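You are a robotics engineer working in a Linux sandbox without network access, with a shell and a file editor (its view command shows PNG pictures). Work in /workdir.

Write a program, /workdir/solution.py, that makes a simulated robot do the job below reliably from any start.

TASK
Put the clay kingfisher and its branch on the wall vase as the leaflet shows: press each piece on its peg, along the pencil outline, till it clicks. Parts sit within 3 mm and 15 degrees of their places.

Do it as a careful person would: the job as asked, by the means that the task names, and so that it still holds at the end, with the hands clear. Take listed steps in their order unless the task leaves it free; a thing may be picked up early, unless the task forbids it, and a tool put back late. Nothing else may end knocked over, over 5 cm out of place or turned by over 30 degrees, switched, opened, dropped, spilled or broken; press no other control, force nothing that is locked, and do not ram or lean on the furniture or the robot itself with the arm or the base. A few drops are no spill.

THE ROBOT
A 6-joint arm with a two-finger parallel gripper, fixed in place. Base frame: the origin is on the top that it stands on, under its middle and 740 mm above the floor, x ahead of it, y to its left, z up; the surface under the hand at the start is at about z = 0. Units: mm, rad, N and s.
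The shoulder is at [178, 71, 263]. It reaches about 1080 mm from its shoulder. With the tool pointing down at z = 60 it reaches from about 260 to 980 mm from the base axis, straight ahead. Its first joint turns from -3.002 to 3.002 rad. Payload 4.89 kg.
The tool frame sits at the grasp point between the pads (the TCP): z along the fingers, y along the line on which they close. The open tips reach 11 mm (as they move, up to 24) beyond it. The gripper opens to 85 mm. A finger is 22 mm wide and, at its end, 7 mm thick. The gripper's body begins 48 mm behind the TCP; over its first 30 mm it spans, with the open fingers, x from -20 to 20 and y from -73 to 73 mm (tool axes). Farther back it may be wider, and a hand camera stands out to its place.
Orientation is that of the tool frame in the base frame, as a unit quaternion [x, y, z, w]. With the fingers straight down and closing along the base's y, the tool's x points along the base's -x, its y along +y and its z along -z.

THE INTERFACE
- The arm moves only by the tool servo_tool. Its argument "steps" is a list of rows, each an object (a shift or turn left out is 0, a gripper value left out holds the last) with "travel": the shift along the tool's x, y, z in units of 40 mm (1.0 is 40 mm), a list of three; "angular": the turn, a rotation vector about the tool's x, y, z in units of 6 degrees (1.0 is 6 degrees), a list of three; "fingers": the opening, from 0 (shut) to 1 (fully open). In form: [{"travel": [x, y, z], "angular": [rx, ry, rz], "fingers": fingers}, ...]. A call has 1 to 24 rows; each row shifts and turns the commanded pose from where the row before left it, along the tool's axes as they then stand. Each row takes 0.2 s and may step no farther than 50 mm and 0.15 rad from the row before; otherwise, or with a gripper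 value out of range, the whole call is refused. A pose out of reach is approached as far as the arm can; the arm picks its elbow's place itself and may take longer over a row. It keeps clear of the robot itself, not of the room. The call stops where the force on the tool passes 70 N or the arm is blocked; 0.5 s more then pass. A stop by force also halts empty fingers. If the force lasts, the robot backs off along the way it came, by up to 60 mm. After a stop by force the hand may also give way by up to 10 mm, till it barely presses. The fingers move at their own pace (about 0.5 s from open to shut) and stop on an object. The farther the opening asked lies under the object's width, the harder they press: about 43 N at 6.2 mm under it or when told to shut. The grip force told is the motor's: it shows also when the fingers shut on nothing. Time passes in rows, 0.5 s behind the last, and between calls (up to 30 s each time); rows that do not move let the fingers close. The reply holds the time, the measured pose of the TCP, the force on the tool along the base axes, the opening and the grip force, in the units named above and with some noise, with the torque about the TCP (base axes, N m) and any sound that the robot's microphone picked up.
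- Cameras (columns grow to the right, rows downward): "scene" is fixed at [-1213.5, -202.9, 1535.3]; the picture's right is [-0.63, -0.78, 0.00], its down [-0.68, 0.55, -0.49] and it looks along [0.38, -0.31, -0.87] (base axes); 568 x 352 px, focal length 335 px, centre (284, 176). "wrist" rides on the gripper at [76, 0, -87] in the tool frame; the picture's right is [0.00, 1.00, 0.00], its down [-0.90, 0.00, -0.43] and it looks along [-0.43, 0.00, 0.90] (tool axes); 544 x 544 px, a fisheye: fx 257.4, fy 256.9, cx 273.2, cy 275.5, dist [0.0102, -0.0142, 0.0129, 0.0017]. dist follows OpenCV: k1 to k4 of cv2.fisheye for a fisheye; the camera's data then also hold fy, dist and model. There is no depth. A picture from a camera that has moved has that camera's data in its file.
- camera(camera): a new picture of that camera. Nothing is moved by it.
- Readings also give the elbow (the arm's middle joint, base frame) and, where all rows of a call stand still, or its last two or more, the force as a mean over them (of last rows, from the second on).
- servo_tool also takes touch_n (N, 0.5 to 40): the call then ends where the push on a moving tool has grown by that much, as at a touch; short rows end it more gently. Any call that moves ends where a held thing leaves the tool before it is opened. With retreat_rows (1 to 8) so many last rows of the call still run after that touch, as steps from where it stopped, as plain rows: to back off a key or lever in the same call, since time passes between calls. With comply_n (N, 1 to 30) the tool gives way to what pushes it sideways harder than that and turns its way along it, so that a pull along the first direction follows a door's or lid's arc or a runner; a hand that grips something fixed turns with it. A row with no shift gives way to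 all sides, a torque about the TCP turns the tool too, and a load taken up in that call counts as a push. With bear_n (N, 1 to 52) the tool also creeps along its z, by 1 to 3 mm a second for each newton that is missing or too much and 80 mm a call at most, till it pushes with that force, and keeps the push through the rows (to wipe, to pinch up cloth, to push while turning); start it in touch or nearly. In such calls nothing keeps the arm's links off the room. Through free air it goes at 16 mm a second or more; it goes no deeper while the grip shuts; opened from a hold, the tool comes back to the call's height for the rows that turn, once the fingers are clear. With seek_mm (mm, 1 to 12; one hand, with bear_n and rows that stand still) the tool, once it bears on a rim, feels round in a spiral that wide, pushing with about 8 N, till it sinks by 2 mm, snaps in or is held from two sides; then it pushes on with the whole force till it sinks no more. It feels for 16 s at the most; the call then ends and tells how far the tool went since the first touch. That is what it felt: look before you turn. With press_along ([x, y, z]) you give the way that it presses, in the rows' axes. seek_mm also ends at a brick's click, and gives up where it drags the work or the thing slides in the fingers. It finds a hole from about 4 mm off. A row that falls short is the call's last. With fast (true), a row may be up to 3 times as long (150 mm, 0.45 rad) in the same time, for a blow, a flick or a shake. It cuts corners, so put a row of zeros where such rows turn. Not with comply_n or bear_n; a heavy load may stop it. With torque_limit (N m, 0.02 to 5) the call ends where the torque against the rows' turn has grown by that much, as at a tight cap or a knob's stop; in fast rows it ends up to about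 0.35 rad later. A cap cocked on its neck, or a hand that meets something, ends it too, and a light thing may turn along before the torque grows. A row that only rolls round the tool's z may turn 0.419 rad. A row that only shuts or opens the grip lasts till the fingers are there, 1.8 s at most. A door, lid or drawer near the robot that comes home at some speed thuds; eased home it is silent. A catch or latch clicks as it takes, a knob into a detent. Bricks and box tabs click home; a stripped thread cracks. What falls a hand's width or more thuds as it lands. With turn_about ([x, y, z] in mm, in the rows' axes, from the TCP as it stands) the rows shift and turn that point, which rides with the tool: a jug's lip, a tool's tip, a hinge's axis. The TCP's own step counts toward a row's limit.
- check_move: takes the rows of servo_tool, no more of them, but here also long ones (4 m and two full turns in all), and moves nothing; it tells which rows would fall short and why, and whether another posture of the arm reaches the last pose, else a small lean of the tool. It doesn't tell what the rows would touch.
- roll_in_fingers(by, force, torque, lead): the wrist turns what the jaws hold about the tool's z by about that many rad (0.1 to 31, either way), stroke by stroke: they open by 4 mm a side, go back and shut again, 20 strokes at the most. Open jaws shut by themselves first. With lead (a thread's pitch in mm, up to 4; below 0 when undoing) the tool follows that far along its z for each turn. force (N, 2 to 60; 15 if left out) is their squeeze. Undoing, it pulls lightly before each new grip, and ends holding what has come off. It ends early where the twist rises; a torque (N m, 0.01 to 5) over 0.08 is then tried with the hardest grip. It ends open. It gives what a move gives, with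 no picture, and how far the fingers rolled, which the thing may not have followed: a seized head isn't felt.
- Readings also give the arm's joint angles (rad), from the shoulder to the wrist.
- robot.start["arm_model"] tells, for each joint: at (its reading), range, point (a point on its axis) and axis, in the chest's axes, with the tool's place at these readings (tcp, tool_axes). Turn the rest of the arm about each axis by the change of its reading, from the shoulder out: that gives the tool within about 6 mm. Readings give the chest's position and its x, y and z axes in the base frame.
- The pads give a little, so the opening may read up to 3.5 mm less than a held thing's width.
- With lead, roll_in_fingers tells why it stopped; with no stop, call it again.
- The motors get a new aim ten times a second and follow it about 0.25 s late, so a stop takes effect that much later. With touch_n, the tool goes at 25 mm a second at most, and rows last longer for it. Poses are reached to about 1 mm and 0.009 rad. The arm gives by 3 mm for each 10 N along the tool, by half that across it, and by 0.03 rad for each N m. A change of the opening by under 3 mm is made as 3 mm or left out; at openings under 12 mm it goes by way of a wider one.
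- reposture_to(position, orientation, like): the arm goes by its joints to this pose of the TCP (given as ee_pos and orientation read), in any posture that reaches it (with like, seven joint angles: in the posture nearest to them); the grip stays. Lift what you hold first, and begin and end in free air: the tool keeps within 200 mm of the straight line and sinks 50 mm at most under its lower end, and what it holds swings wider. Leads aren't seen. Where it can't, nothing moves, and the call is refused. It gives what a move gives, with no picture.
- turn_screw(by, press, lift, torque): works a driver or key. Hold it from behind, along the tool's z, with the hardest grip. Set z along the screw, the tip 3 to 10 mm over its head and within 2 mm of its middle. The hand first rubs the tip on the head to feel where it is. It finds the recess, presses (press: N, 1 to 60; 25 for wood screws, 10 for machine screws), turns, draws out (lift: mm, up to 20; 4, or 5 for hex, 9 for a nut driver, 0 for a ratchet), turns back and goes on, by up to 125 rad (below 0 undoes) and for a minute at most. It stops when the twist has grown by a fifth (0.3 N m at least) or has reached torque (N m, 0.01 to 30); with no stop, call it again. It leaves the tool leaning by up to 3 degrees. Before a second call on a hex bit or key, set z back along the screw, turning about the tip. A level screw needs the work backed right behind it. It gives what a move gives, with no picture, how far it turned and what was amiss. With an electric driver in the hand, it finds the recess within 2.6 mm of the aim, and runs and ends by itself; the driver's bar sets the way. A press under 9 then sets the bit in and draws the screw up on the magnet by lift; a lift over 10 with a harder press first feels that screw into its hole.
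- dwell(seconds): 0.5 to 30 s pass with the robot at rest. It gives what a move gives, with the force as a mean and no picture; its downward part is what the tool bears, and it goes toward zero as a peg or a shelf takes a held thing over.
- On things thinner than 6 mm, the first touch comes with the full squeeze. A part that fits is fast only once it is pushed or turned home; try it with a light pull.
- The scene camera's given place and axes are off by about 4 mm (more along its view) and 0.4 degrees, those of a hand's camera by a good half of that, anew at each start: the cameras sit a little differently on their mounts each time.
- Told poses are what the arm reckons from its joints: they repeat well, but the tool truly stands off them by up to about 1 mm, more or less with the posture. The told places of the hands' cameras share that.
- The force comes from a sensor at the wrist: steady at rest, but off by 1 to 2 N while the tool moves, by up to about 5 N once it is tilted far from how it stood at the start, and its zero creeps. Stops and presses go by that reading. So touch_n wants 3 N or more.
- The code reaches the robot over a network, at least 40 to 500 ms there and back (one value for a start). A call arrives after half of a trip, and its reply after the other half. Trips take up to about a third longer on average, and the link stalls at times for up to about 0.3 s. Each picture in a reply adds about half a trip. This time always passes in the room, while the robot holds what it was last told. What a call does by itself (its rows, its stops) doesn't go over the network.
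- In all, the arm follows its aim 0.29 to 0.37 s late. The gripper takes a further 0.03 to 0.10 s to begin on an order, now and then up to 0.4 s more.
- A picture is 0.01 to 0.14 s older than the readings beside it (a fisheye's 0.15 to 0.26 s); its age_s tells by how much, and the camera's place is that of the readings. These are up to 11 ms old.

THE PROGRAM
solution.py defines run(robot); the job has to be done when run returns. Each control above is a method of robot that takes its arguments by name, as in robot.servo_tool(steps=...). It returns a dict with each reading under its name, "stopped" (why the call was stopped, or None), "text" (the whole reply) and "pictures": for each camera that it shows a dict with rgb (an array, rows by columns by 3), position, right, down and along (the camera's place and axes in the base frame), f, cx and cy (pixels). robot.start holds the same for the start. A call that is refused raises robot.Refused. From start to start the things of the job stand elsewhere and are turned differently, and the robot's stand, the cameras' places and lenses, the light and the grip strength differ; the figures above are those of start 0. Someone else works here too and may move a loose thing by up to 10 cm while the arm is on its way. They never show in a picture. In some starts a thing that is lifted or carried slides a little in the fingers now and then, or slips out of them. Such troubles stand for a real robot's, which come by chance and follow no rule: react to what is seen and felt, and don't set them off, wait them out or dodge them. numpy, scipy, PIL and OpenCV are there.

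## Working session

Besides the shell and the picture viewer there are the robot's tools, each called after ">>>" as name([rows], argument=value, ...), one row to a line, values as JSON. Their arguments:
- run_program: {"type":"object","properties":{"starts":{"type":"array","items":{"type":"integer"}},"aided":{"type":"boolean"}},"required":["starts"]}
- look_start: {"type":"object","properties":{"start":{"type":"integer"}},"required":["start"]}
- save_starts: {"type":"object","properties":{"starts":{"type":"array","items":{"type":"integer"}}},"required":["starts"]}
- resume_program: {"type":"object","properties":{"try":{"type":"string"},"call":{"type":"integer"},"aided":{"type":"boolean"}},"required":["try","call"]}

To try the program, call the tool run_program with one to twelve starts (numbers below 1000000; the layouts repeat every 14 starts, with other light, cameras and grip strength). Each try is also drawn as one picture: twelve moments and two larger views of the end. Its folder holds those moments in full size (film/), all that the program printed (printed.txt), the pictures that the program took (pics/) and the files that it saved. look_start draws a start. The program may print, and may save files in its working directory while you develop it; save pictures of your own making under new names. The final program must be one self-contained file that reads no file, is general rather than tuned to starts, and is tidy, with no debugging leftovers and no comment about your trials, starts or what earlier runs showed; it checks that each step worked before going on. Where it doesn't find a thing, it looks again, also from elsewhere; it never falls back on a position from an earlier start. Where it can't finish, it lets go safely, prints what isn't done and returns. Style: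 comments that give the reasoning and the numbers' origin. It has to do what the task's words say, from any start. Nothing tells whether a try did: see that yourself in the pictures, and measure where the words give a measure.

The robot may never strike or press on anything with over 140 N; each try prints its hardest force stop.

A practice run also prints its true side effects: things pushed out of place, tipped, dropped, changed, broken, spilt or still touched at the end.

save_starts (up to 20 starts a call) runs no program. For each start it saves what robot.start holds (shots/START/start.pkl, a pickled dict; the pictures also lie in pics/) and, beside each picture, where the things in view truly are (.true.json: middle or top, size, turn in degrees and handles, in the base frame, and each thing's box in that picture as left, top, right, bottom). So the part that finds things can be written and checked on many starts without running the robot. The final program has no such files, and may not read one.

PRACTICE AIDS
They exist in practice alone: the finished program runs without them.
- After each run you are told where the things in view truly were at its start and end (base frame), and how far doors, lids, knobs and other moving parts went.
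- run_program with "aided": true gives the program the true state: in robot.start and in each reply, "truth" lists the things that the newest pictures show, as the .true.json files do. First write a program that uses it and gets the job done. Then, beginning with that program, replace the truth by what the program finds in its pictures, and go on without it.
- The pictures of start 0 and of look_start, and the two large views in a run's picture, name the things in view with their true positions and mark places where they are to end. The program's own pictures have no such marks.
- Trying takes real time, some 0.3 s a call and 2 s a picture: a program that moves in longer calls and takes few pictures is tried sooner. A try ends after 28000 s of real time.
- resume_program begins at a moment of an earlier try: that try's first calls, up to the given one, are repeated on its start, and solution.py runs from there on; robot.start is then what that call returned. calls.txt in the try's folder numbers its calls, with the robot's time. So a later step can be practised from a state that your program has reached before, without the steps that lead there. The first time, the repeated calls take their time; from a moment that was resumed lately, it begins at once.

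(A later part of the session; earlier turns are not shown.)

>>> run_program(starts=[10], aided=true)

```text
start 10: the program ran to its end; ended at 1325 s after 869 calls; force stops 0; side effects: none; picture: runs/012_start10/film.png
truly, at the start (base frame, mm): terracotta wall vase middle [574.0, -319.0, 26.0], turned -43.0 degrees; clay kingfisher body middle [408.0, -457.0, 8.0], turned 69.0 degrees; clay kingfisher tail middle [425.0, -79.0, 18.0], turned 89.0 degrees; clay kingfisher head middle [379.0, 33.0, 20.0], turned 156.0 degrees; clay kingfisher beak middle [344.0, -116.0, 18.0], turned -75.0 degrees; clay kingfisher wing middle [266.0, -469.0, 6.0], turned -134.0 degrees; clay kingfisher eye middle [485.0, -16.0, 18.0], turned -58.0 degrees; long clay branch middle [525.0, -600.0, 6.0], turned -106.0 degrees; short clay twig middle [818.0, -523.0, 18.0], turned 40.0 degrees; green clay leaf middle [685.0, -544.0, 18.0], turned 35.0 degrees; yellow clay leaf middle [880.0, -468.0, 18.0], turned 113.0 degrees; clay fish middle [245.0, -55.0, 18.0], turned 5.0 degrees; pink clay flower middle [687.0, -415.0, 18.0], turned -29.0 degrees; pink clay flower middle [603.0, -495.0, 18.0], turned -69.0 degrees; pink clay flower middle [750.0, -449.0, 18.0], turned 164.0 degrees; kingfisher leaflet middle [753.0, -131.0, 133.0], turned -45.0 degrees
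truly, at the end (base frame, mm): terracotta wall vase middle [567.0, -312.0, 26.0], turned -40.0 degrees; clay kingfisher body middle [534.0, -311.0, 54.0], turned -40.0 degrees; clay kingfisher tail middle [486.0, -354.0, 52.0], turned -40.0 degrees; clay kingfisher head middle [575.0, -271.0, 54.0], turned -40.0 degrees; clay kingfisher beak middle [368.0, -497.0, 6.0], turned -58.0 degrees; clay kingfisher wing middle [530.0, -308.0, 63.0], turned -39.0 degrees; long clay branch middle [573.0, -358.0, 52.0], turned -41.0 degrees; short clay twig middle [531.0, -376.0, 52.0], turned -40.0 degrees; green clay leaf middle [588.0, -329.0, 52.0], turned -40.0 degrees; yellow clay leaf middle [580.0, -386.0, 52.0], turned -37.0 degrees; clay fish middle [245.0, -55.0, 18.0], turned 5.0 degrees; pink clay flower middle [554.0, -413.0, 52.0], turned 104.0 degrees; pink clay flower middle [620.0, -343.0, 52.0], turned -122.0 degrees; pink clay flower middle [471.0, -325.0, 52.0], turned 176.0 degrees; bird ware board middle [364.0, -117.0, 6.0], turned -45.0 degrees; kingfisher leaflet middle [753.0, -131.0, 133.0], turned -45.0 degrees
NOT SEATED ['beak', 'fish'] t 1324.7 cpu 86 pics 163 ["upper flower: its hole didn't find the peg", "fish: the fingers can't get at it", "fish: the fingers can't get at it", "fish: the fingers can't get at it", "fish: the fingers can't get at it", "fish: the fingers can't get at it", "fish: the fingers can't get at it"]
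```

```bash
cd /workdir && ls && wc -l src/*.py dev/*.py && cat src/10_kit.py | cut -c1-200
```

```text
dev
log.txt
pics
runs
shots
solution.py
src
start0
   215 src/10_kit.py
   260 src/20_arm.py
   233 src/30_camera.py
    76 src/40_edges.py
   126 src/50_pieces.py
   138 src/60_bench.py
   165 src/70_look.py
   103 src/80_grips.py
   217 src/90_job.py
    38 dev/base.py
    33 dev/cam.py
    47 dev/ds.py
    27 dev/e1.py
    30 dev/e2.py
    41 dev/e3.py
    51 dev/e4.py
    21 dev/e5.py
    16 dev/e6.py
    26 dev/e7.py
    57 dev/fitmap.py
    15 dev/hook.py
    59 dev/log.py
    24 dev/pegs.py
    10 dev/shapedata.py
    31 dev/shapes.py
  1533 dev/sol.py
    16 dev/t1.py
    15 dev/t_measure.py
    18 dev/t_spot.py
  3641 total
"""Press the clay kingfisher relief onto the pegs of the wall vase.

The hand camera finds the vase, is calibrated on the vase's pencil lines and maps
the bench. Then each piece, in the leaflet's order, is measured from several sides,
laid flat and face up if it isn't, carried over its peg and pressed till it snaps.
Lengths are in mm, angles in rad unless named degrees, poses are 4 x 4 matrices.
"""
import re
from functools import cache, cached_property
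from itertools import islice, product

import cv2
import numpy as np
from scipy import ndimage
from scipy.optimize import least_squares
from scipy.spatial.transform import Rotation

UP = np.array([0.0, 0.0, 1.0])


class Trouble(Exception):
    """A step didn't work out; the message says which."""


# ---------------------------------------------------------------- geometry

def pose(position=(0, 0, 0), turn=(0, 0, 0)):
    """A pose from a position and a rotation vector or matrix."""
    T = np.eye(4)
    T[:3, :3] = turn if np.ndim(turn) == 2 else cv2.Rodrigues(np.array(turn, float))[0]
    T[:3, 3] = position
    return T


def inverse(T):
    return pose(-T[:3, :3].T @ T[:3, 3], T[:3, :3].T)


def apply(T, points):
    return np.asarray(points, float) @ T[:3, :3].T + T[:3, 3]


def shifted(T, by):
    return pose(by) @ T


def turn_of(T):
    return Rotation.from_matrix(T[:3, :3]).as_rotvec()


def yaw_of(T):
    return np.arctan2(T[1, 0], T[0, 0])


def tilt_of(T):
    return np.arccos(np.clip(T[2, 2], -1, 1))


def norm(v):
    return np.sqrt((np.asarray(v, float) ** 2).sum(-1))


def unit(v):
    return v / (norm(v)[..., None] + 1e-12)


def turn_between(a, b):
    """The least turn that takes one unit vector to another."""
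    return unit(np.cross(a, b)) * np.arccos(np.clip(a @ b, -1, 1))


def heading(angle):
    """Level unit vectors at these angles from x."""
    return np.stack([np.cos(angle), np.sin(angle), 0 * angle], -1)


def around(count):
    return np.arange(count) * 2 * np.pi / count


def at_height(xy, z):
    xy = np.asarray(xy, float)
    return np.concatenate([xy, np.broadcast_to(z, xy.shape[:-1])[..., None]], -1)


def hull_of(points):
    """Indices of the convex hull of 2D points, anticlockwise when y is up."""
    return cv2.convexHull(points.astype(np.float32), returnPoints=False)[:, 0]


def along_outline(outline, spacing):
    """Evenly spaced points on an anticlockwise outline, and their outward normals."""
    closed = np.vstack([outline, outline[:1]])
    run_length = np.r_[0, np.cumsum(norm(np.diff(closed, axis=0)))]

    def point(s):
        return np.stack([np.interp(s % run_length[-1], run_length, c) for c in closed.T], -1)

    s = np.linspace(0, run_length[-1], int(run_length[-1] / spacing), endpoint=False)
    tangent = unit(point(s + 0.3) - point(s - 0.3))
    return point(s), np.c_[tangent[:, 1], -tangent[:, 0]]


# ---------------------------------------------------------------- the kit
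# The vase's frame lies on the bench under its middle, with y toward its neck. The
# outlines and pegs were measured on the vase's face in rectified close pictures
# (to about 0.2 mm); each piece has the shape of its pencil outline.

def cut_oval(centre, radii, degrees, low, high):
    """An oval, trimmed to the box from low to high."""
    rim = apply(pose(turn=np.radians(degrees) * UP), heading(around(60)) * [*radii, 0])
    rim = np.clip(rim[:, :2] + centre, low, high)
    return rim[hull_of(rim)]


def round_bar(*discs):
    """The hull of some discs, each given as x, y, radius."""
    rim = np.vstack([heading(around(24))[:, :2] * r + [x, y] for x, y, r in discs])
    return rim[hull_of(rim)]


def leaf_shape(blunt, sharp, half_width):
    """A pointed oval that is widest a little nearer to its blunt end."""
    t = np.linspace(0, 1, 21)[:, None]
    axis = np.subtract(sharp, blunt)
    side = unit(axis[::-1] * [-1, 1]) * half_width * np.abs(np.sin(np.pi * t ** 0.89)) ** 0.86
    return np.vstack([(blunt + t * axis - side)[:-1], (blunt + t * axis + side)[:0:-1]])


def blossom(centre):
    angle = around(40)
    return centre + heading(angle)[:, :2] * (10.6 + 1.8 * np.abs(np.cos(2.5 * angle)))[:, None]


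FACE = 46.0  # height of the vase's flat face
BOARD_HEIGHT = 12.0
PEG = 5.0  # height of a peg
THICK, WALL = 12.0, 8.3  # height of a piece and of its upright wall
VASE_SIDE = np.array([(55, -144), (58, -138), (54, -130), (64, -120), (85, -100), (98, -80),
                      (105, -60), (108, -30), (105, 0), (99, 20), (89, 40), (72, 60), (50, 80),
                      (40, 90), (34, 100), (34, 115), (45, 130), (53, 140), (48, 144)], float)
VASE_OUTLINE = np.vstack([VASE_SIDE, VASE_SIDE[::-1] * [-1, 1]])


class Piece:
    """A clay piece. Its frame sits at the mouth of its hole, with the vase's axes when seated."""

    def __init__(self, name, colour, peg, outline, across, grip=(0, 0),
                 symmetry=1, aside=(0, 0), carrier=None):
        self.name, self.colour, self.symmetry = name, colour, symmetry
        self.seat = pose([*peg, FACE + (THICK if carrier else 0)])  # in the vase's frame
        self.outline = outline - peg
        self.across = heading(np.radians(across))  # the jaws close along this line
        self.grip = np.array([*grip, 0.0])  # through this point
        self.aside = np.array([*aside, 0.0])  # the way away from a neighbour that it abuts
        self.carrier = carrier  # the piece that bears its peg, if the vase doesn't
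        self.middle = np.r_[along_outline(self.outline, 1)[0].mean(0), THICK / 2]
        rim = self.outline - self.middle[:2]
        self.radius = norm(rim).max()
        # An upright wall under a rounded shoulder.
        self.points = np.vstack([at_height(self.middle[:2] + rim * size, z) for z, size in
                                 ((0, 1), (WALL, 1), (10.2, 0.93), (11.5, 0.76), (THICK, 0.5))])
        self.pose = None  # where it was last seen
        self.last_known = None  # a point to begin a search at
        self.refuted = []  # places where it seemed to be but wasn't
        self.seated = False

    @property
    def centre(self):
        return apply(self.pose, self.middle)

    def covers(self, point):
        """Whether the point is under the piece, or within 2 mm of that."""
        plan = apply(self.pose, self.points)[:, :2].astype(np.float32)
        return cv2.pointPolygonTest(plan[hull_of(plan)], point[:2].tolist(), True) > -2


def make_pieces():
    """The pieces in the leaflet's order; each grip leaves the fingers room at its turn."""
    def flower(name, peg, across):
        return Piece(name, "pink", peg, blossom(peg), across, symmetry=5)

    return [
        Piece("body", "orange", (-23.4, -17.1),
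              cut_oval((-25.25, -16.75), (24.95, 46.75), -8.8, (-60, -58.5), (10, 18.2)),
              -8.8, grip=(-1.8, 0.3)),
        Piece("head", "blue", (-20.6, 36.1),
              cut_oval((-18.6, 34.25), (24.9, 21.75), 1, (-50, 19.5), (3.5, 60)),
              0, grip=(0.6, -1.2), aside=(0, 1)),
        Piece("tail", "teal", (-34.8, -79.7),
              round_bar((-40.0, -64.0, 4.0), (-25.4, -63.9, 4.0), (-34.1, -101.9, 3.9),
                        (-41.5, -100.9, 3.9)), -7.5, grip=(-0.6, -4.5), aside=(0, -1)),
        Piece("beak", "black", (17.4, 35.3),
              round_bar((5.9, 41.8, 1.0), (5.9, 28.9, 1.0), (64.4, 34.2, 1.7)),
              89, grip=(6, 0), aside=(1, 0)),
        Piece("eye", "black", (-11.6, 39.3), round_bar((-11.6, 39.3, 6.0)), 0,
              symmetry=12, carrier="head"),
        Piece("wing", "blue", (-29.7, -16.7), leaf_shape((-23.4, 15.8), (-36.0, -49.2), 13.45),
              -11, carrier="body"),
        Piece("twig", "brown", (13.8, -70.4),
              round_bar((-7.1, -72.4, 6.2), (36.9, -68.2, 5.4)), 95.5),
        Piece("branch", "brown", (33.6, -30.5),
              round_bar((4.8, -46.5, 6.55), (66.35, -12.25, 5.35)), 119),
        Piece("yellow leaf", "yellow", (58.6, -47.3),
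              leaf_shape((43.1, -41.8), (74.15, -52.7), 8.45), 70.6, grip=(3.3, -1.2)),
        Piece("green leaf", "green", (27.5, 1.6),
              leaf_shape((14.6, -12.7), (40.4, 15.9), 8.85), 138),
        flower("left flower", (-63.85, -70.75), 108),
        flower("lower flower", (56.8, -84.0), 72),
        flower("upper flower", (60.3, 12.6), 0),
        Piece("fish", "white", (9.3, -106.2),
              leaf_shape((-14.9, -108.85), (33.5, -103.45), 9.4), 96.4),
    ]
```

```bash
cd /workdir && cat src/20_arm.py
```

```text
# ---------------------------------------------------------------- the hand and the room

CAMERA = pose([76, 0, -87], [0, -0.445, 0])  # the hand camera's nominal place; it looks along z
OPEN = 85.0


def tip_reach(gap):
    """How far the fingertips stand beyond the TCP, as felt on the bench at these openings."""
    return np.interp(gap, [20, 30, 40, 55, 70, 85], [24.2, 23.5, 22.4, 20.0, 16.3, 11.2])


def box_points(low, high, spacing):
    """Points on the faces of a box."""
    axes = [np.linspace(a, b, int(np.ceil((b - a) / spacing)) + 1) for a, b in zip(low, high)]
    grid = np.stack(np.meshgrid(*axes), -1).reshape(-1, 3)
    return grid[(np.isclose(grid, low) | np.isclose(grid, high)).any(1)]


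@cache
def hand_boxes(gap):
    """The hand as boxes in the tool frame, the four boxes of the fingers first.

    The sizes are from the data sheet, side views and touches of the leaning hand on the bench.
    """
    y, tip = gap / 2, tip_reach(gap)
    waist, hips = min(73, y + 42), max(64, y + 31)
    one_side = [box_points([-11, y, tip - 16], [11, y + 7.5, tip], 3),
                box_points([-11, y, tip - 36], [11, y + 13, tip - 16], 5),
                box_points([-15, y - 2, tip - 58], [15, y + 30, tip - 36], 12)]
    return [box * [1, side, 1] for box in one_side for side in (1, -1)] + [
        box_points([-20, -waist, -70], [20, waist, tip - 58], 14),
        box_points([-20, -hips, -105], [20, hips, -70], 14),
        box_points([-52, -16, -130], [-30, 16, -85], 14),
        box_points([-38, -38, -190], [38, 38, -85], 16),
        apply(CAMERA, box_points([-16, -22, -35], [14, 22, 0], 12))]


def pointing_down(position, yaw, pitch=0.0):
    """A tool pose with the camera toward yaw; a positive pitch raises the camera."""
    x = heading(yaw)
    return pose(position, np.c_[x, np.cross(-UP, x), -UP]) @ pose(turn=[0, pitch, 0])


class Relief:
    """The heights of all that the hand must keep off, on a 1 mm grid over the arm's reach."""
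    CORNER, SHAPE = np.array([-200, -1300]), (2600, 1600)
    WALL = 2000

    def __init__(self):
        self.heights = np.zeros(self.SHAPE, np.float32)
        self.widened = {}

    def add(self, outline, height):
        """Raise the ground inside an outline; height is a number or a function of x, y."""
        cells = outline[:, :2] - self.CORNER
        low = np.clip(np.floor(cells.min(0)), 0, self.SHAPE[::-1]).astype(int)
        high = np.clip(np.ceil(cells.max(0)) + 1, 0, self.SHAPE[::-1]).astype(int)
        patch = self.heights[low[1]:high[1], low[0]:high[0]]
        if patch.size:
            inside = filled(patch.shape, cells - low)
            if callable(height):
                height = height(np.argwhere(inside)[:, ::-1] + low + self.CORNER)
            patch[inside] = np.maximum(patch[inside], height)
            self.widened = {}

    def under(self, points, within=0):
        """The greatest height within so many mm of each point."""
        if within not in self.widened:
            self.widened[within] = cv2.dilate(self.heights, np.ones((2 * within + 1,) * 2))
        cells = np.rint(points[..., :2] - self.CORNER).astype(int)
        cells = np.clip(cells, 0, np.array(self.SHAPE[::-1]) - 1)
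        return self.widened[within][cells[..., 1], cells[..., 0]]

    def clearance(self, points, within=0):
        return (points[:, 2] - self.under(points, within)).min()


def filled(shape, polygon):
    mask = np.zeros(shape, np.uint8)
    cv2.fillPoly(mask, [np.rint(polygon * 16).astype(np.int32)], 1, shift=4)
    return mask > 0


# ---------------------------------------------------------------- the arm
# Link lengths as robot.start["arm_model"] gives them.

SHOULDER = np.array([60.0, 0.0, 263.0])  # on the first joint's axis
UPPER_ARM, FOREARM, WRIST_OFFSET, WRIST_LINK, TOOL_LENGTH = 425.0, 392.0, 134.0, 100.0, 242.0
STRETCH = UPPER_ARM + FOREARM - 6  # keeps the elbow off its stop
GIVE = np.array([0.15, 0.15, 0.3])  # mm for each N along the tool's axes
ROLL_LIMIT = 2.98  # the last joint ends at 3.05


def posture_of(T):
    """A tool pose as first joint, the forearm's end in the arm's plane, and three wrist angles."""
    x, _, z, tcp = T[:3].T
    wrist = tcp - TOOL_LENGTH * z - SHOULDER
    swing = np.arctan2(wrist[1], wrist[0]) - np.arcsin(min(1, WRIST_OFFSET / norm(wrist[:2])))
    out, side = heading(swing), heading(swing + np.pi / 2)
    link = unit(np.cross(z, side))
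    end = wrist - WRIST_LINK * link
    return np.array([swing, end @ out, end[2], np.arctan2(link[2], link @ out),
                     np.arcsin(z @ side), np.arctan2(np.cross(x, link) @ z, -link @ x)])


def pose_of(posture):
    swing, reach, rise, pitch, lean, roll = posture
    out, side = heading(swing), heading(swing + np.pi / 2)
    link = np.cos(pitch) * out + np.sin(pitch) * UP
    z = np.cos(lean) * np.cross(side, link) + np.sin(lean) * side
    x = -np.cos(roll) * link - np.sin(roll) * np.cross(z, link)
    wrist = SHOULDER + reach * out + rise * UP + WRIST_OFFSET * side + WRIST_LINK * link
    return pose(wrist + TOOL_LENGTH * z, np.c_[x, np.cross(z, x), z])


def in_reach(T):
    """Within the joints' ranges, and well away from the shoulder's and wrist's dead points."""
    _, reach, rise, pitch, lean, roll = posture_of(T)
    return (reach > 120 and np.hypot(reach, rise) < STRETCH and abs(pitch) < 1.4
            and abs(lean) < 1.15 and abs(roll) < ROLL_LIMIT)


def raised(T, by):
    """The pose so much higher, drawn in where the arm would be overstretched there."""
    posture = posture_of(T) + [0, 0, by, 0, 0, 0]
    posture[1] = min(posture[1], np.sqrt((STRETCH + 3) ** 2 - posture[2] ** 2))
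    return pose_of(posture)


def link_points(T):
    """Points on the centre lines of the wrist and of the forearm."""
    swing, reach, rise = posture_of(T)[:3]
    out, side = heading(swing), heading(swing + np.pi / 2)
    span = np.hypot(reach, rise)
    slope = np.arctan2(rise, reach) + np.arccos(np.clip(
        (span ** 2 + UPPER_ARM ** 2 - FOREARM ** 2) / (2 * span * UPPER_ARM), -1, 1))
    elbow = SHOULDER + UPPER_ARM * (np.cos(slope) * out + np.sin(slope) * UP)
    end = SHOULDER + reach * out + rise * UP
    knots = [elbow, end, end + WRIST_OFFSET * side, apply(T, [0, 0, -TOOL_LENGTH])]
    return np.vstack([np.linspace(a, b, 6) for a, b in zip(knots, knots[1:])])


class Hand:
    """The hand at one opening and the points of what it holds, for judging room."""

    def __init__(self, gap, *load):
        boxes = hand_boxes(round(gap))
        self.fingers, self.rest = np.vstack([*boxes[:4], *load]), np.vstack(boxes[4:])

    def room(self, relief, T, beside=1):
        """How far the hand could sink. The body keeps 3 mm spare, and the links are 60 mm thick."""
        return min(relief.clearance(apply(T, self.fingers), beside),
                   relief.clearance(apply(T, self.rest), 9) - 3,
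                   relief.clearance(link_points(T), 55) - 70)


class Arm:
    """Moves the tool by absolute poses and keeps the last readings."""

    def __init__(self, robot):
        self.robot = robot
        self.relief = Relief()
        self.load = np.zeros((0, 3))  # points of what is held, in the tool frame
        self.snapped = False  # whether a snap was heard since this was last cleared
        self.note(robot.start)

    def note(self, reply):
        self.reply = reply
        self.pose = pose(reply["ee_pos"], Rotation.from_quat(reply["orientation"]).as_matrix())
        self.gap, self.force = reply["finger_gap"], np.array(reply["wrist_force"])
        self.listen(reply)

    def listen(self, reply):
        """A piece snaps as it goes home, and pops if it comes off again."""
        for line in reply["text"].splitlines():
            if line.startswith("heard"):
                for sound in re.findall("snap|click|pop", line):
                    self.snapped = sound != "pop"
        return reply

    def servo(self, rows, **options):
        """One call; tells whether it ran to its end."""
        self.note(self.robot.servo_tool(steps=rows, **options))
        return not self.reply["stopped"] and "out of reach" not in self.reply["text"]

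    def rows_through(self, poses, step, turn=0.13):
        """Rows that lead in straight lines through these poses."""
        rows, here = [], self.pose
        for there in poses:
            shift, spin = there[:3, 3] - here[:3, 3], turn_of(inverse(here) @ there)
            count = int(max(1, np.ceil(norm(shift) / step), np.ceil(norm(spin) / turn)))
            for i in range(count):
                axes = (here @ pose(turn=spin * i / count))[:3, :3]
                rows.append({"travel": (shift @ axes / count / 40).tolist(),
                             "angular": (np.degrees(spin) / count / 6).tolist()})
            here = there
        return rows

    def move(self, *poses, step=45.0, **options):
        """Go through the poses; two still rows at the end let the arm and the picture settle."""
        rows = self.rows_through(poses, step) + [{}, {}]
        size = int(np.ceil(len(rows) / np.ceil(len(rows) / 24)))
        return all(self.servo(rows[i:i + size], **options) for i in range(0, len(rows), size))

    def settle(self, T, within=0.6):
        """Each move ends some 0.4 mm off at random, so try a few times for a close one."""
        for _ in range(4):
            if norm(self.pose[:3, 3] - T[:3, 3]) < within or not self.move(T, step=5):
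                break

    def set_gap(self, gap):
        self.servo([{"fingers": float(np.clip(gap / OPEN, 0, 1))}, {}])

    def push(self, newtons, **options):
        """Bear down along the tool, then take the load off again, so that nothing springs later."""
        self.servo([{}] * 6, bear_n=newtons, **options)
        for _ in range(3):
            if norm(self.force) > 4:
                give = self.force @ self.pose[:3, :3] * GIVE * 0.85
                self.servo([{"travel": (give / 40 / 3).tolist()}] * 3 + [{}])

    def way_to(self, goal, margin=18.0):
        """Poses that lead up, over all that stands in between, and down to the goal.

        Blending postures keeps every joint in its range. Close to its base the hand has
        no room to turn, so it first draws out to where the forearm ends 300 mm away.
        """
        knots = [posture_of(self.pose), posture_of(goal)]
        if abs(knots[1] - knots[0])[3:].max() > 0.5:
            knots[1:1] = [np.maximum(k, [-np.inf, 300] + [-np.inf] * 4) for k in knots]
        way = [self.pose]
        for a, b in zip(knots, knots[1:]):
            count = int(np.ceil(norm((b - a) * [max(a[1], b[1]) + 200, 1, 1, 350, 350, 320]) / 38))
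            way += [pose_of(a + (b - a) * (i + 1) / count) for i in range(count)]
        hand = Hand(self.gap, self.load)
        lift = np.array([max(0, margin - hand.room(self.relief, T, 20)) for T in way])
        if lift.max() > 400:
            return None
        # Rise early and sink late, with no dip in between.
        lift = ndimage.maximum_filter1d(lift, 3)
        lift = np.minimum(np.maximum.accumulate(lift), np.maximum.accumulate(lift[::-1])[::-1])
        return [raised(T, by) for T, by in zip(way, lift)] + [goal]

    def can_go(self, goal, *then):
        """Whether there is a way on which the arm also keeps clear of the robot itself."""
        way = self.way_to(goal)
        if way is None:
            return False
        way = [way[i] for i in np.unique(np.linspace(0, len(way) - 2, 16).astype(int))]
        rows = self.rows_through(way + [goal, *then], step=np.inf, turn=np.inf)
        return "fall short" not in self.listen(self.robot.check_move(steps=rows))["text"]

    def travel(self, goal, margin=18.0):
        way = self.way_to(goal, margin)
        if way is None:
            raise Trouble("there is no free way for the arm")
        if not self.move(*way):
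            raise Trouble(f"the arm didn't arrive ({self.reply['stopped'] or 'out of reach'})")
```

```bash
cd /workdir && cat src/80_grips.py src/90_job.py
```

```text
# ---------------------------------------------------------------- ways to hold and to lay down

PAD = 11.0  # half a finger's width
PITCHES = np.radians([0, 15, -15, 30, -30, 45, -45, -55, 60, 70])  # beyond, the hand meets the bench


class Grip:
    """A way to hold a piece: jaws that close along `across` at `through`, both in its frame.

    The middle between the two touched walls lies `depth` behind the fingertips and `offset`
    along the tool's x. The hand is pitched about the jaws' line, and that line may be turned
    out of the piece's plane by `slack`, which the squeeze puts right.
    """

    def __init__(self, contacts, across, pitch=0.0, offset=0.0, depth=2.2, slack=np.zeros(3)):
        self.width = abs((contacts[0] - contacts[1]) @ across)
        tip = tip_reach(self.width)
        upright = pose(turn=np.c_[np.cross(across, -UP), across, -UP])
        middle, hand = contacts.mean(0) + WALL / 2 * UP, pose([-offset, 0, depth - tip])
        self.closed = pose(middle) @ upright @ pose(turn=[0, pitch, 0]) @ hand
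        self.tool = pose(middle, slack) @ shifted(self.closed, -middle)
        walls = apply(inverse(self.tool), contacts[:, None] + np.linspace(0.5, WALL, 5)[:, None] * UP)
        # The share of the worse wall that lies well inside its pad.
        self.hold = ramp(np.minimum(PAD - abs(walls[..., 0]), tip - walls[..., 2]), 0, 2.5).mean(1).min()

    def opening(self, relief, T):
        """The widest opening at which the hand has room round a piece at T, or None."""
        T = T @ self.tool
        if in_reach(T) and in_reach(backed(T, 25)) and Hand(self.width).room(relief, T) > 1:
            for spare, beside in ((14, 3), (10, 2), (6, 1)):
                hand = Hand(min(OPEN, self.width + spare))
                if min(hand.room(relief, backed(T, by), beside) for by in (0, 8, 25)) > 1:
                    return min(OPEN, self.width + spare)
        return None


def backed(T, by):
    return T @ pose(-by * UP)


def contacts_of(piece, across, through):
    """The two points of the outline that pads centred on `through` would touch."""
    rim = at_height(along_outline(piece.outline, 0.5)[0], 0)
    rim = rim[abs((rim - through) @ np.cross(across, UP)) < PAD]
    reach = rim @ across
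    return np.array([rim[reach > reach.max() - 0.4].mean(0), rim[reach < reach.min() + 0.4].mean(0)])


def seating_grips(piece):
    """The upright grip that leaves the fingers room on the vase, with the camera to either side."""
    for across in (piece.across, -piece.across):
        contacts = contacts_of(piece, across, piece.grip)
        yield Grip(contacts, across, offset=(contacts.mean(0) - piece.grip) @ np.cross(across, -UP))


def moving_grips(piece):
    """For each line of the jaws and each pitch, a cost and the grips to try, the firmest first."""
    axes = piece.pose[:3, :3]
    for spin, quarter in product(around(piece.symmetry)[:5], range(4)):
        across = apply(pose(turn=(spin + quarter * np.pi / 2) * UP), piece.across)
        lean = np.arcsin(np.clip(axes[2] @ across, -1, 1))
        if abs(lean) > 0.7:
            continue
        contacts = contacts_of(piece, across, piece.middle)
        slack = unit(np.cross(axes[2], across)) * np.clip(lean, -0.25, 0.25)
        # The pitch in the piece's frame at which the hand stands most nearly upright.
        upright = np.arctan2(-axes[2] @ np.cross(across, -UP), axes[2] @ UP)
        endwise = quarter % 2 and piece.symmetry == 1
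        for pitch in PITCHES:
            grips = [Grip(contacts, across, upright + pitch, offset, depth, slack)
                     for offset, depth in product((0, 4, -4, 7, -7), (0.5, 2, 3.5, 5.5, 8))]
            grips = sorted((g for g in grips if g.hold > 0.35), key=lambda g: -round(g.hold, 1))
            if grips:
                yield 0.5 * abs(pitch) + 2 * abs(lean) + endwise * grips[0].width / 60, grips


def releases(piece, held, width):
    """Ways to let go of a piece that is at `held` in the tool frame, as cost, pitch and TCP height.

    Seen along the jaws, a piece that is let go rolls on while its middle sinks. It should end
    face up, or else on a side, from where the next turn gets it there.
    """
    angles = around(180)
    down = np.c_[-np.sin(angles), 0 * angles, np.cos(angles)]  # in the tool frame, for each pitch
    points, hand = apply(held, piece.points), Hand(width + 4)
    heights = ((points - apply(held, piece.middle)) @ down.T).max(0)

    def rest(i):
        while (lower := min((i, i - 1, i + 1), key=lambda j: heights[j % 180])) != i:
            i = lower
        return i % 180

    for pitch in np.radians(range(-56, 72, 2)):
        i = round(pitch / angles[1])
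        end = rest(i)
        if rest(i - 5) == end == rest(i + 5):  # 10 degrees of error mustn't change the outcome
            lowest = (points @ down[i]).max()
            height = max(lowest, (hand.fingers @ down[i]).max() + 1.2, (hand.rest @ down[i]).max() + 4.2)
            fall = height - lowest + heights[i] - heights[end]
            facing = -down[end] @ held[:3, 2]
            yield 3 * (1 - facing) + fall / 5 + 0.3 * abs(pitch) + max(0, heights[end] - 13), pitch, height


# ---------------------------------------------------------------- the job

class Job:
    def __init__(self, robot):
        self.arm, self.bench = Arm(robot), Bench(make_pieces())
        self.eyes = Eyes(self.arm, self.bench)
        self.held = self.width = None  # the held piece's pose in the tool frame, and its width

    # ---- taking and laying down

    def holding(self):
        """The pads give by up to 3.5 mm; shut on nothing, they read under 1 mm."""
        return self.held is not None and self.arm.gap > 4

    def take(self, piece, grip):
        """Pick the piece up; tells whether the arm could get to it with this grip."""
        arm, T = self.arm, piece.pose @ grip.tool
        opening = grip.opening(arm.relief, piece.pose)
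        if opening is None or not arm.can_go(backed(T, 25), T):
            return False
        arm.set_gap(opening)
        arm.travel(backed(T, 25))
        if presence(self.eyes.picture(), piece, piece.pose) < -9:
            raise Trouble("it was moved")
        arm.settle(backed(T, 13))
        if not arm.move(T, step=4, touch_n=8) and norm(arm.pose[:3, 3] - T[:3, 3]) > 2:
            raise Trouble("the fingers met something")
        arm.settle(T, within=0.9)
        self.held, self.width = inverse(grip.closed) @ inverse(inverse(T) @ arm.pose) , grip.width
        self.held = inverse(arm.pose) @ T @ inverse(grip.closed)
        arm.set_gap(0)
        arm.load = apply(self.held, piece.points)
        if abs(arm.gap - grip.width + 1) > 4:
            self.let_go(piece, opening)
            raise Trouble("the jaws didn't close on it as they should")
        piece.pose = None
        arm.move(raised(arm.pose, 20), step=10)
        return True

    def look_in_hand(self, piece, picture):
        """Measure how the piece sits in the fingers, where it may have slid."""
        if not self.holding():
            raise Trouble("it slipped out of the fingers")
        T = self.arm.pose @ self.held
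        T, share = fit_edges([picture], piece.points, T, (5, 3, 2, 1.5, 1.2), (0.3, 0.3, 4, 2, 2, 1))
        self.dbg = (inverse(self.held) @ inverse(self.arm.pose) @ T, share)
        if share > 0.3:
            self.held = inverse(self.arm.pose) @ T
        return share > 0.3

    def let_go(self, piece, opening):
        arm = self.arm
        piece.pose = arm.pose @ self.held
        self.held, arm.load = None, np.zeros((0, 3))
        arm.set_gap(opening)
        arm.move(backed(arm.pose, 28), step=7)

    def free_places(self, piece):
        """Points of bare, level ground in easy reach, the nearest to the vase's foot first."""
        bench, relief = self.bench, self.arm.relief
        places = level_grid(bench.vase, 360, 300, 30).reshape(-1, 3)
        patch = level_grid(np.eye(4), piece.radius + 40, piece.radius + 40, 5).reshape(-1, 3)
        foot = apply(bench.vase, [0, -200, 0])
        offered = []
        for place in sorted(places, key=lambda p: norm(p - foot) + 1.5 * abs(norm(p) - 600)):
            heights = relief.under(place + patch)
            if (np.ptp(heights) == 0 and heights[0] <= BOARD_HEIGHT and bench.inset(place) > 120
                    and all(norm(place - other) > 70 for other in offered)):
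                offered.append(place)
                yield place + heights[0] * UP

    def lay_down(self, piece):
        """Put the held piece on bare ground, face up if the hand can turn that far."""
        arm = self.arm
        places = list(islice(self.free_places(piece), 6))
        hand, middle = Hand(self.width + 8), apply(self.held, piece.middle)
        for (_, pitch, height), place in product(sorted(releases(piece, self.held, self.width)), places):
            poses = [pointing_down(height * UP, yaw, pitch) for yaw in around(18)]
            poses = [shifted(T, place - apply(T, middle) * [1, 1, 0]) for T in poses]
            # The hand pitches farthest when the jaws' line is square to the arm.
            poses.sort(key=lambda T: abs((T @ self.held)[:3, :3] @ piece.across @ unit(place))
                       + 0.1 * abs(posture_of(T)[5]))
            for T in poses:
                above = shifted(T, 16 * UP)
                if (in_reach(T) and in_reach(backed(T, 28)) and hand.room(arm.relief, T) > -0.5
                        and arm.can_go(above, T, backed(T, 28))):
                    arm.travel(above)
                    arm.move(shifted(T, -0.5 * UP), step=4, touch_n=5)
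                    if not self.holding():
                        raise Trouble("it slipped out of the fingers")
                    if arm.pose[2, 3] < T[2, 3] + 8:  # or else something has been put there
                        return self.let_go(piece, self.width + 10)
                    break
        raise Trouble("there is no place to lay it down")

    def move_to_better_place(self, piece):
        """Lay a piece that leans, lies face down or is hard to reach where the next grip is easy."""
        plans = []
        for cost, grips in moving_grips(piece):
            grip = next((g for g in grips if g.opening(self.arm.relief, piece.pose)), None)
            if grip is not None:
                release = min(releases(piece, inverse(grip.closed), grip.width), default=[np.inf])
                plans.append((cost + 2 * (1 - grip.hold) + release[0], grip))
        for _, grip in sorted(plans, key=lambda plan: plan[0])[:30]:
            if self.take(piece, grip):
                self.look_in_hand(piece, self.eyes.picture())
                return self.lay_down(piece)
        raise Trouble("the fingers can't get at it")

    # ---- seating

    def take_for_seat(self, piece):
        """Pick the piece up as it is to go on the vase; tells whether that can be done as it lies."""
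        if tilt_of(piece.pose) > 0.01:
            return False
        seat, lying = self.bench.vase @ piece.seat, piece.pose
        options = [(lying @ pose(turn=spin * UP), grip) for spin in around(piece.symmetry)
                   for grip in seating_grips(piece) if abs(posture_of(seat @ grip.tool)[5]) < ROLL_LIMIT - 0.15]
        options.sort(key=lambda option: sum(abs(posture_of(T @ option[1].tool)[5]) for T in (option[0], seat)))
        for piece.pose, grip in options:
            if self.take(piece, grip):
                return True
        return False

    def set_on_peg(self, piece):
        """Carry the piece to its outline, find the peg and press as hard as the grip bears."""
        arm, bench = self.arm, self.bench

        def over(height, aside=0.0):
            return bench.vase @ piece.seat @ pose(aside * piece.aside + height * UP) @ inverse(self.held)

        arm.travel(over(17))
        picture = self.eyes.picture()
        vase, agreeing = track_vase(picture, bench.vase, bench.pieces, 5, [0])
        self.dbg2 = (inverse(bench.vase) @ vase, agreeing)
        if agreeing > 50:
            bench.vase = vase
        if not self.look_in_hand(piece, picture) or tilt_of(self.held) < np.pi - 0.2:
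            raise Trouble("it has slid in the fingers")
        arm.settle(over(14, 0.8))
        arm.move(over(7.5, 0.8), step=3, touch_n=6)
        arm.settle(over(7, 0.3), within=0.5)
        self.probe(piece, 'hover')
        arm.move(over(0, 0.3), step=1.5, touch_n=4)
        self.probe(piece, 'touch')
        if arm.pose[2, 3] - over(0)[2, 3] > PEG - 2:
            arm.push(20, seek_mm=4)
            self.probe(piece, 'seek')
        elif not arm.snapped:
            arm.push(20)
            self.probe(piece, 'push')
        if not arm.snapped and arm.pose[2, 3] - over(0)[2, 3] > PEG - 2:
            raise Trouble("its hole didn't find the peg")
        self.let_go(piece, self.width + 4)

    def press_home(self, piece):
        """Press on top with the shut fingertips, beside the piece's own peg if it has one."""
        arm = self.arm
        point = piece.seat[:3, 3] + THICK * UP
        for other in self.bench.pieces:
            if other.carrier == piece.name:
                point = other.seat[:3, 3] + 12.5 * unit(point - other.seat[:3, 3])
        T = pointing_down(apply(self.bench.vase, point) + tip_reach(0) * UP, yaw_of(arm.pose))
        arm.set_gap(0)
        arm.settle(backed(T, 8))
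        arm.move(backed(T, -2), step=2, touch_n=4)
        self.probe(piece, 'top')
        for newtons in (36, 52, 52):
            if not arm.snapped:
                arm.push(newtons)
                self.probe(piece, f'press{newtons}')
        arm.move(backed(T, 25), step=8)

    def mount(self, piece):
        arm, bench = self.arm, self.bench
        self.eyes.locate(piece)
        self.probe(piece, 'located')
        arm.relief = bench.relief(without=piece)
        if not self.take_for_seat(piece):
            return self.move_to_better_place(piece)
        arm.snapped = False
        self.set_on_peg(piece)
        if not arm.snapped:
            self.press_home(piece)
        piece.seated = arm.snapped
        arm.relief = bench.relief()
        self.probe(piece, 'end')

    def recover(self, piece):
        arm = self.arm
        if self.held is not None and not self.holding():
            piece.last_known, piece.pose = apply(arm.pose @ self.held, piece.middle), None
            self.held, arm.load = None, np.zeros((0, 3))
        arm.move(raised(arm.pose, 25), step=8)
        if self.holding():
            self.lay_down(piece)

    def do(self):
        bench, eyes = self.bench, self.eyes
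        self.arm.relief = bench.relief()
        bench.vase = eyes.find_vase()
        self.arm.relief = bench.relief()
        bench.vase = eyes.calibrate_on(bench.vase)
        eyes.survey()
        for piece in bench.pieces:
            for _ in range(6):
                try:
                    self.mount(piece)
                except Trouble as trouble:
                    print(f"{piece.name}: {trouble}")
                    self.recover(piece)
                if piece.seated:
                    break


def run(robot):
    Job(robot).do()
```

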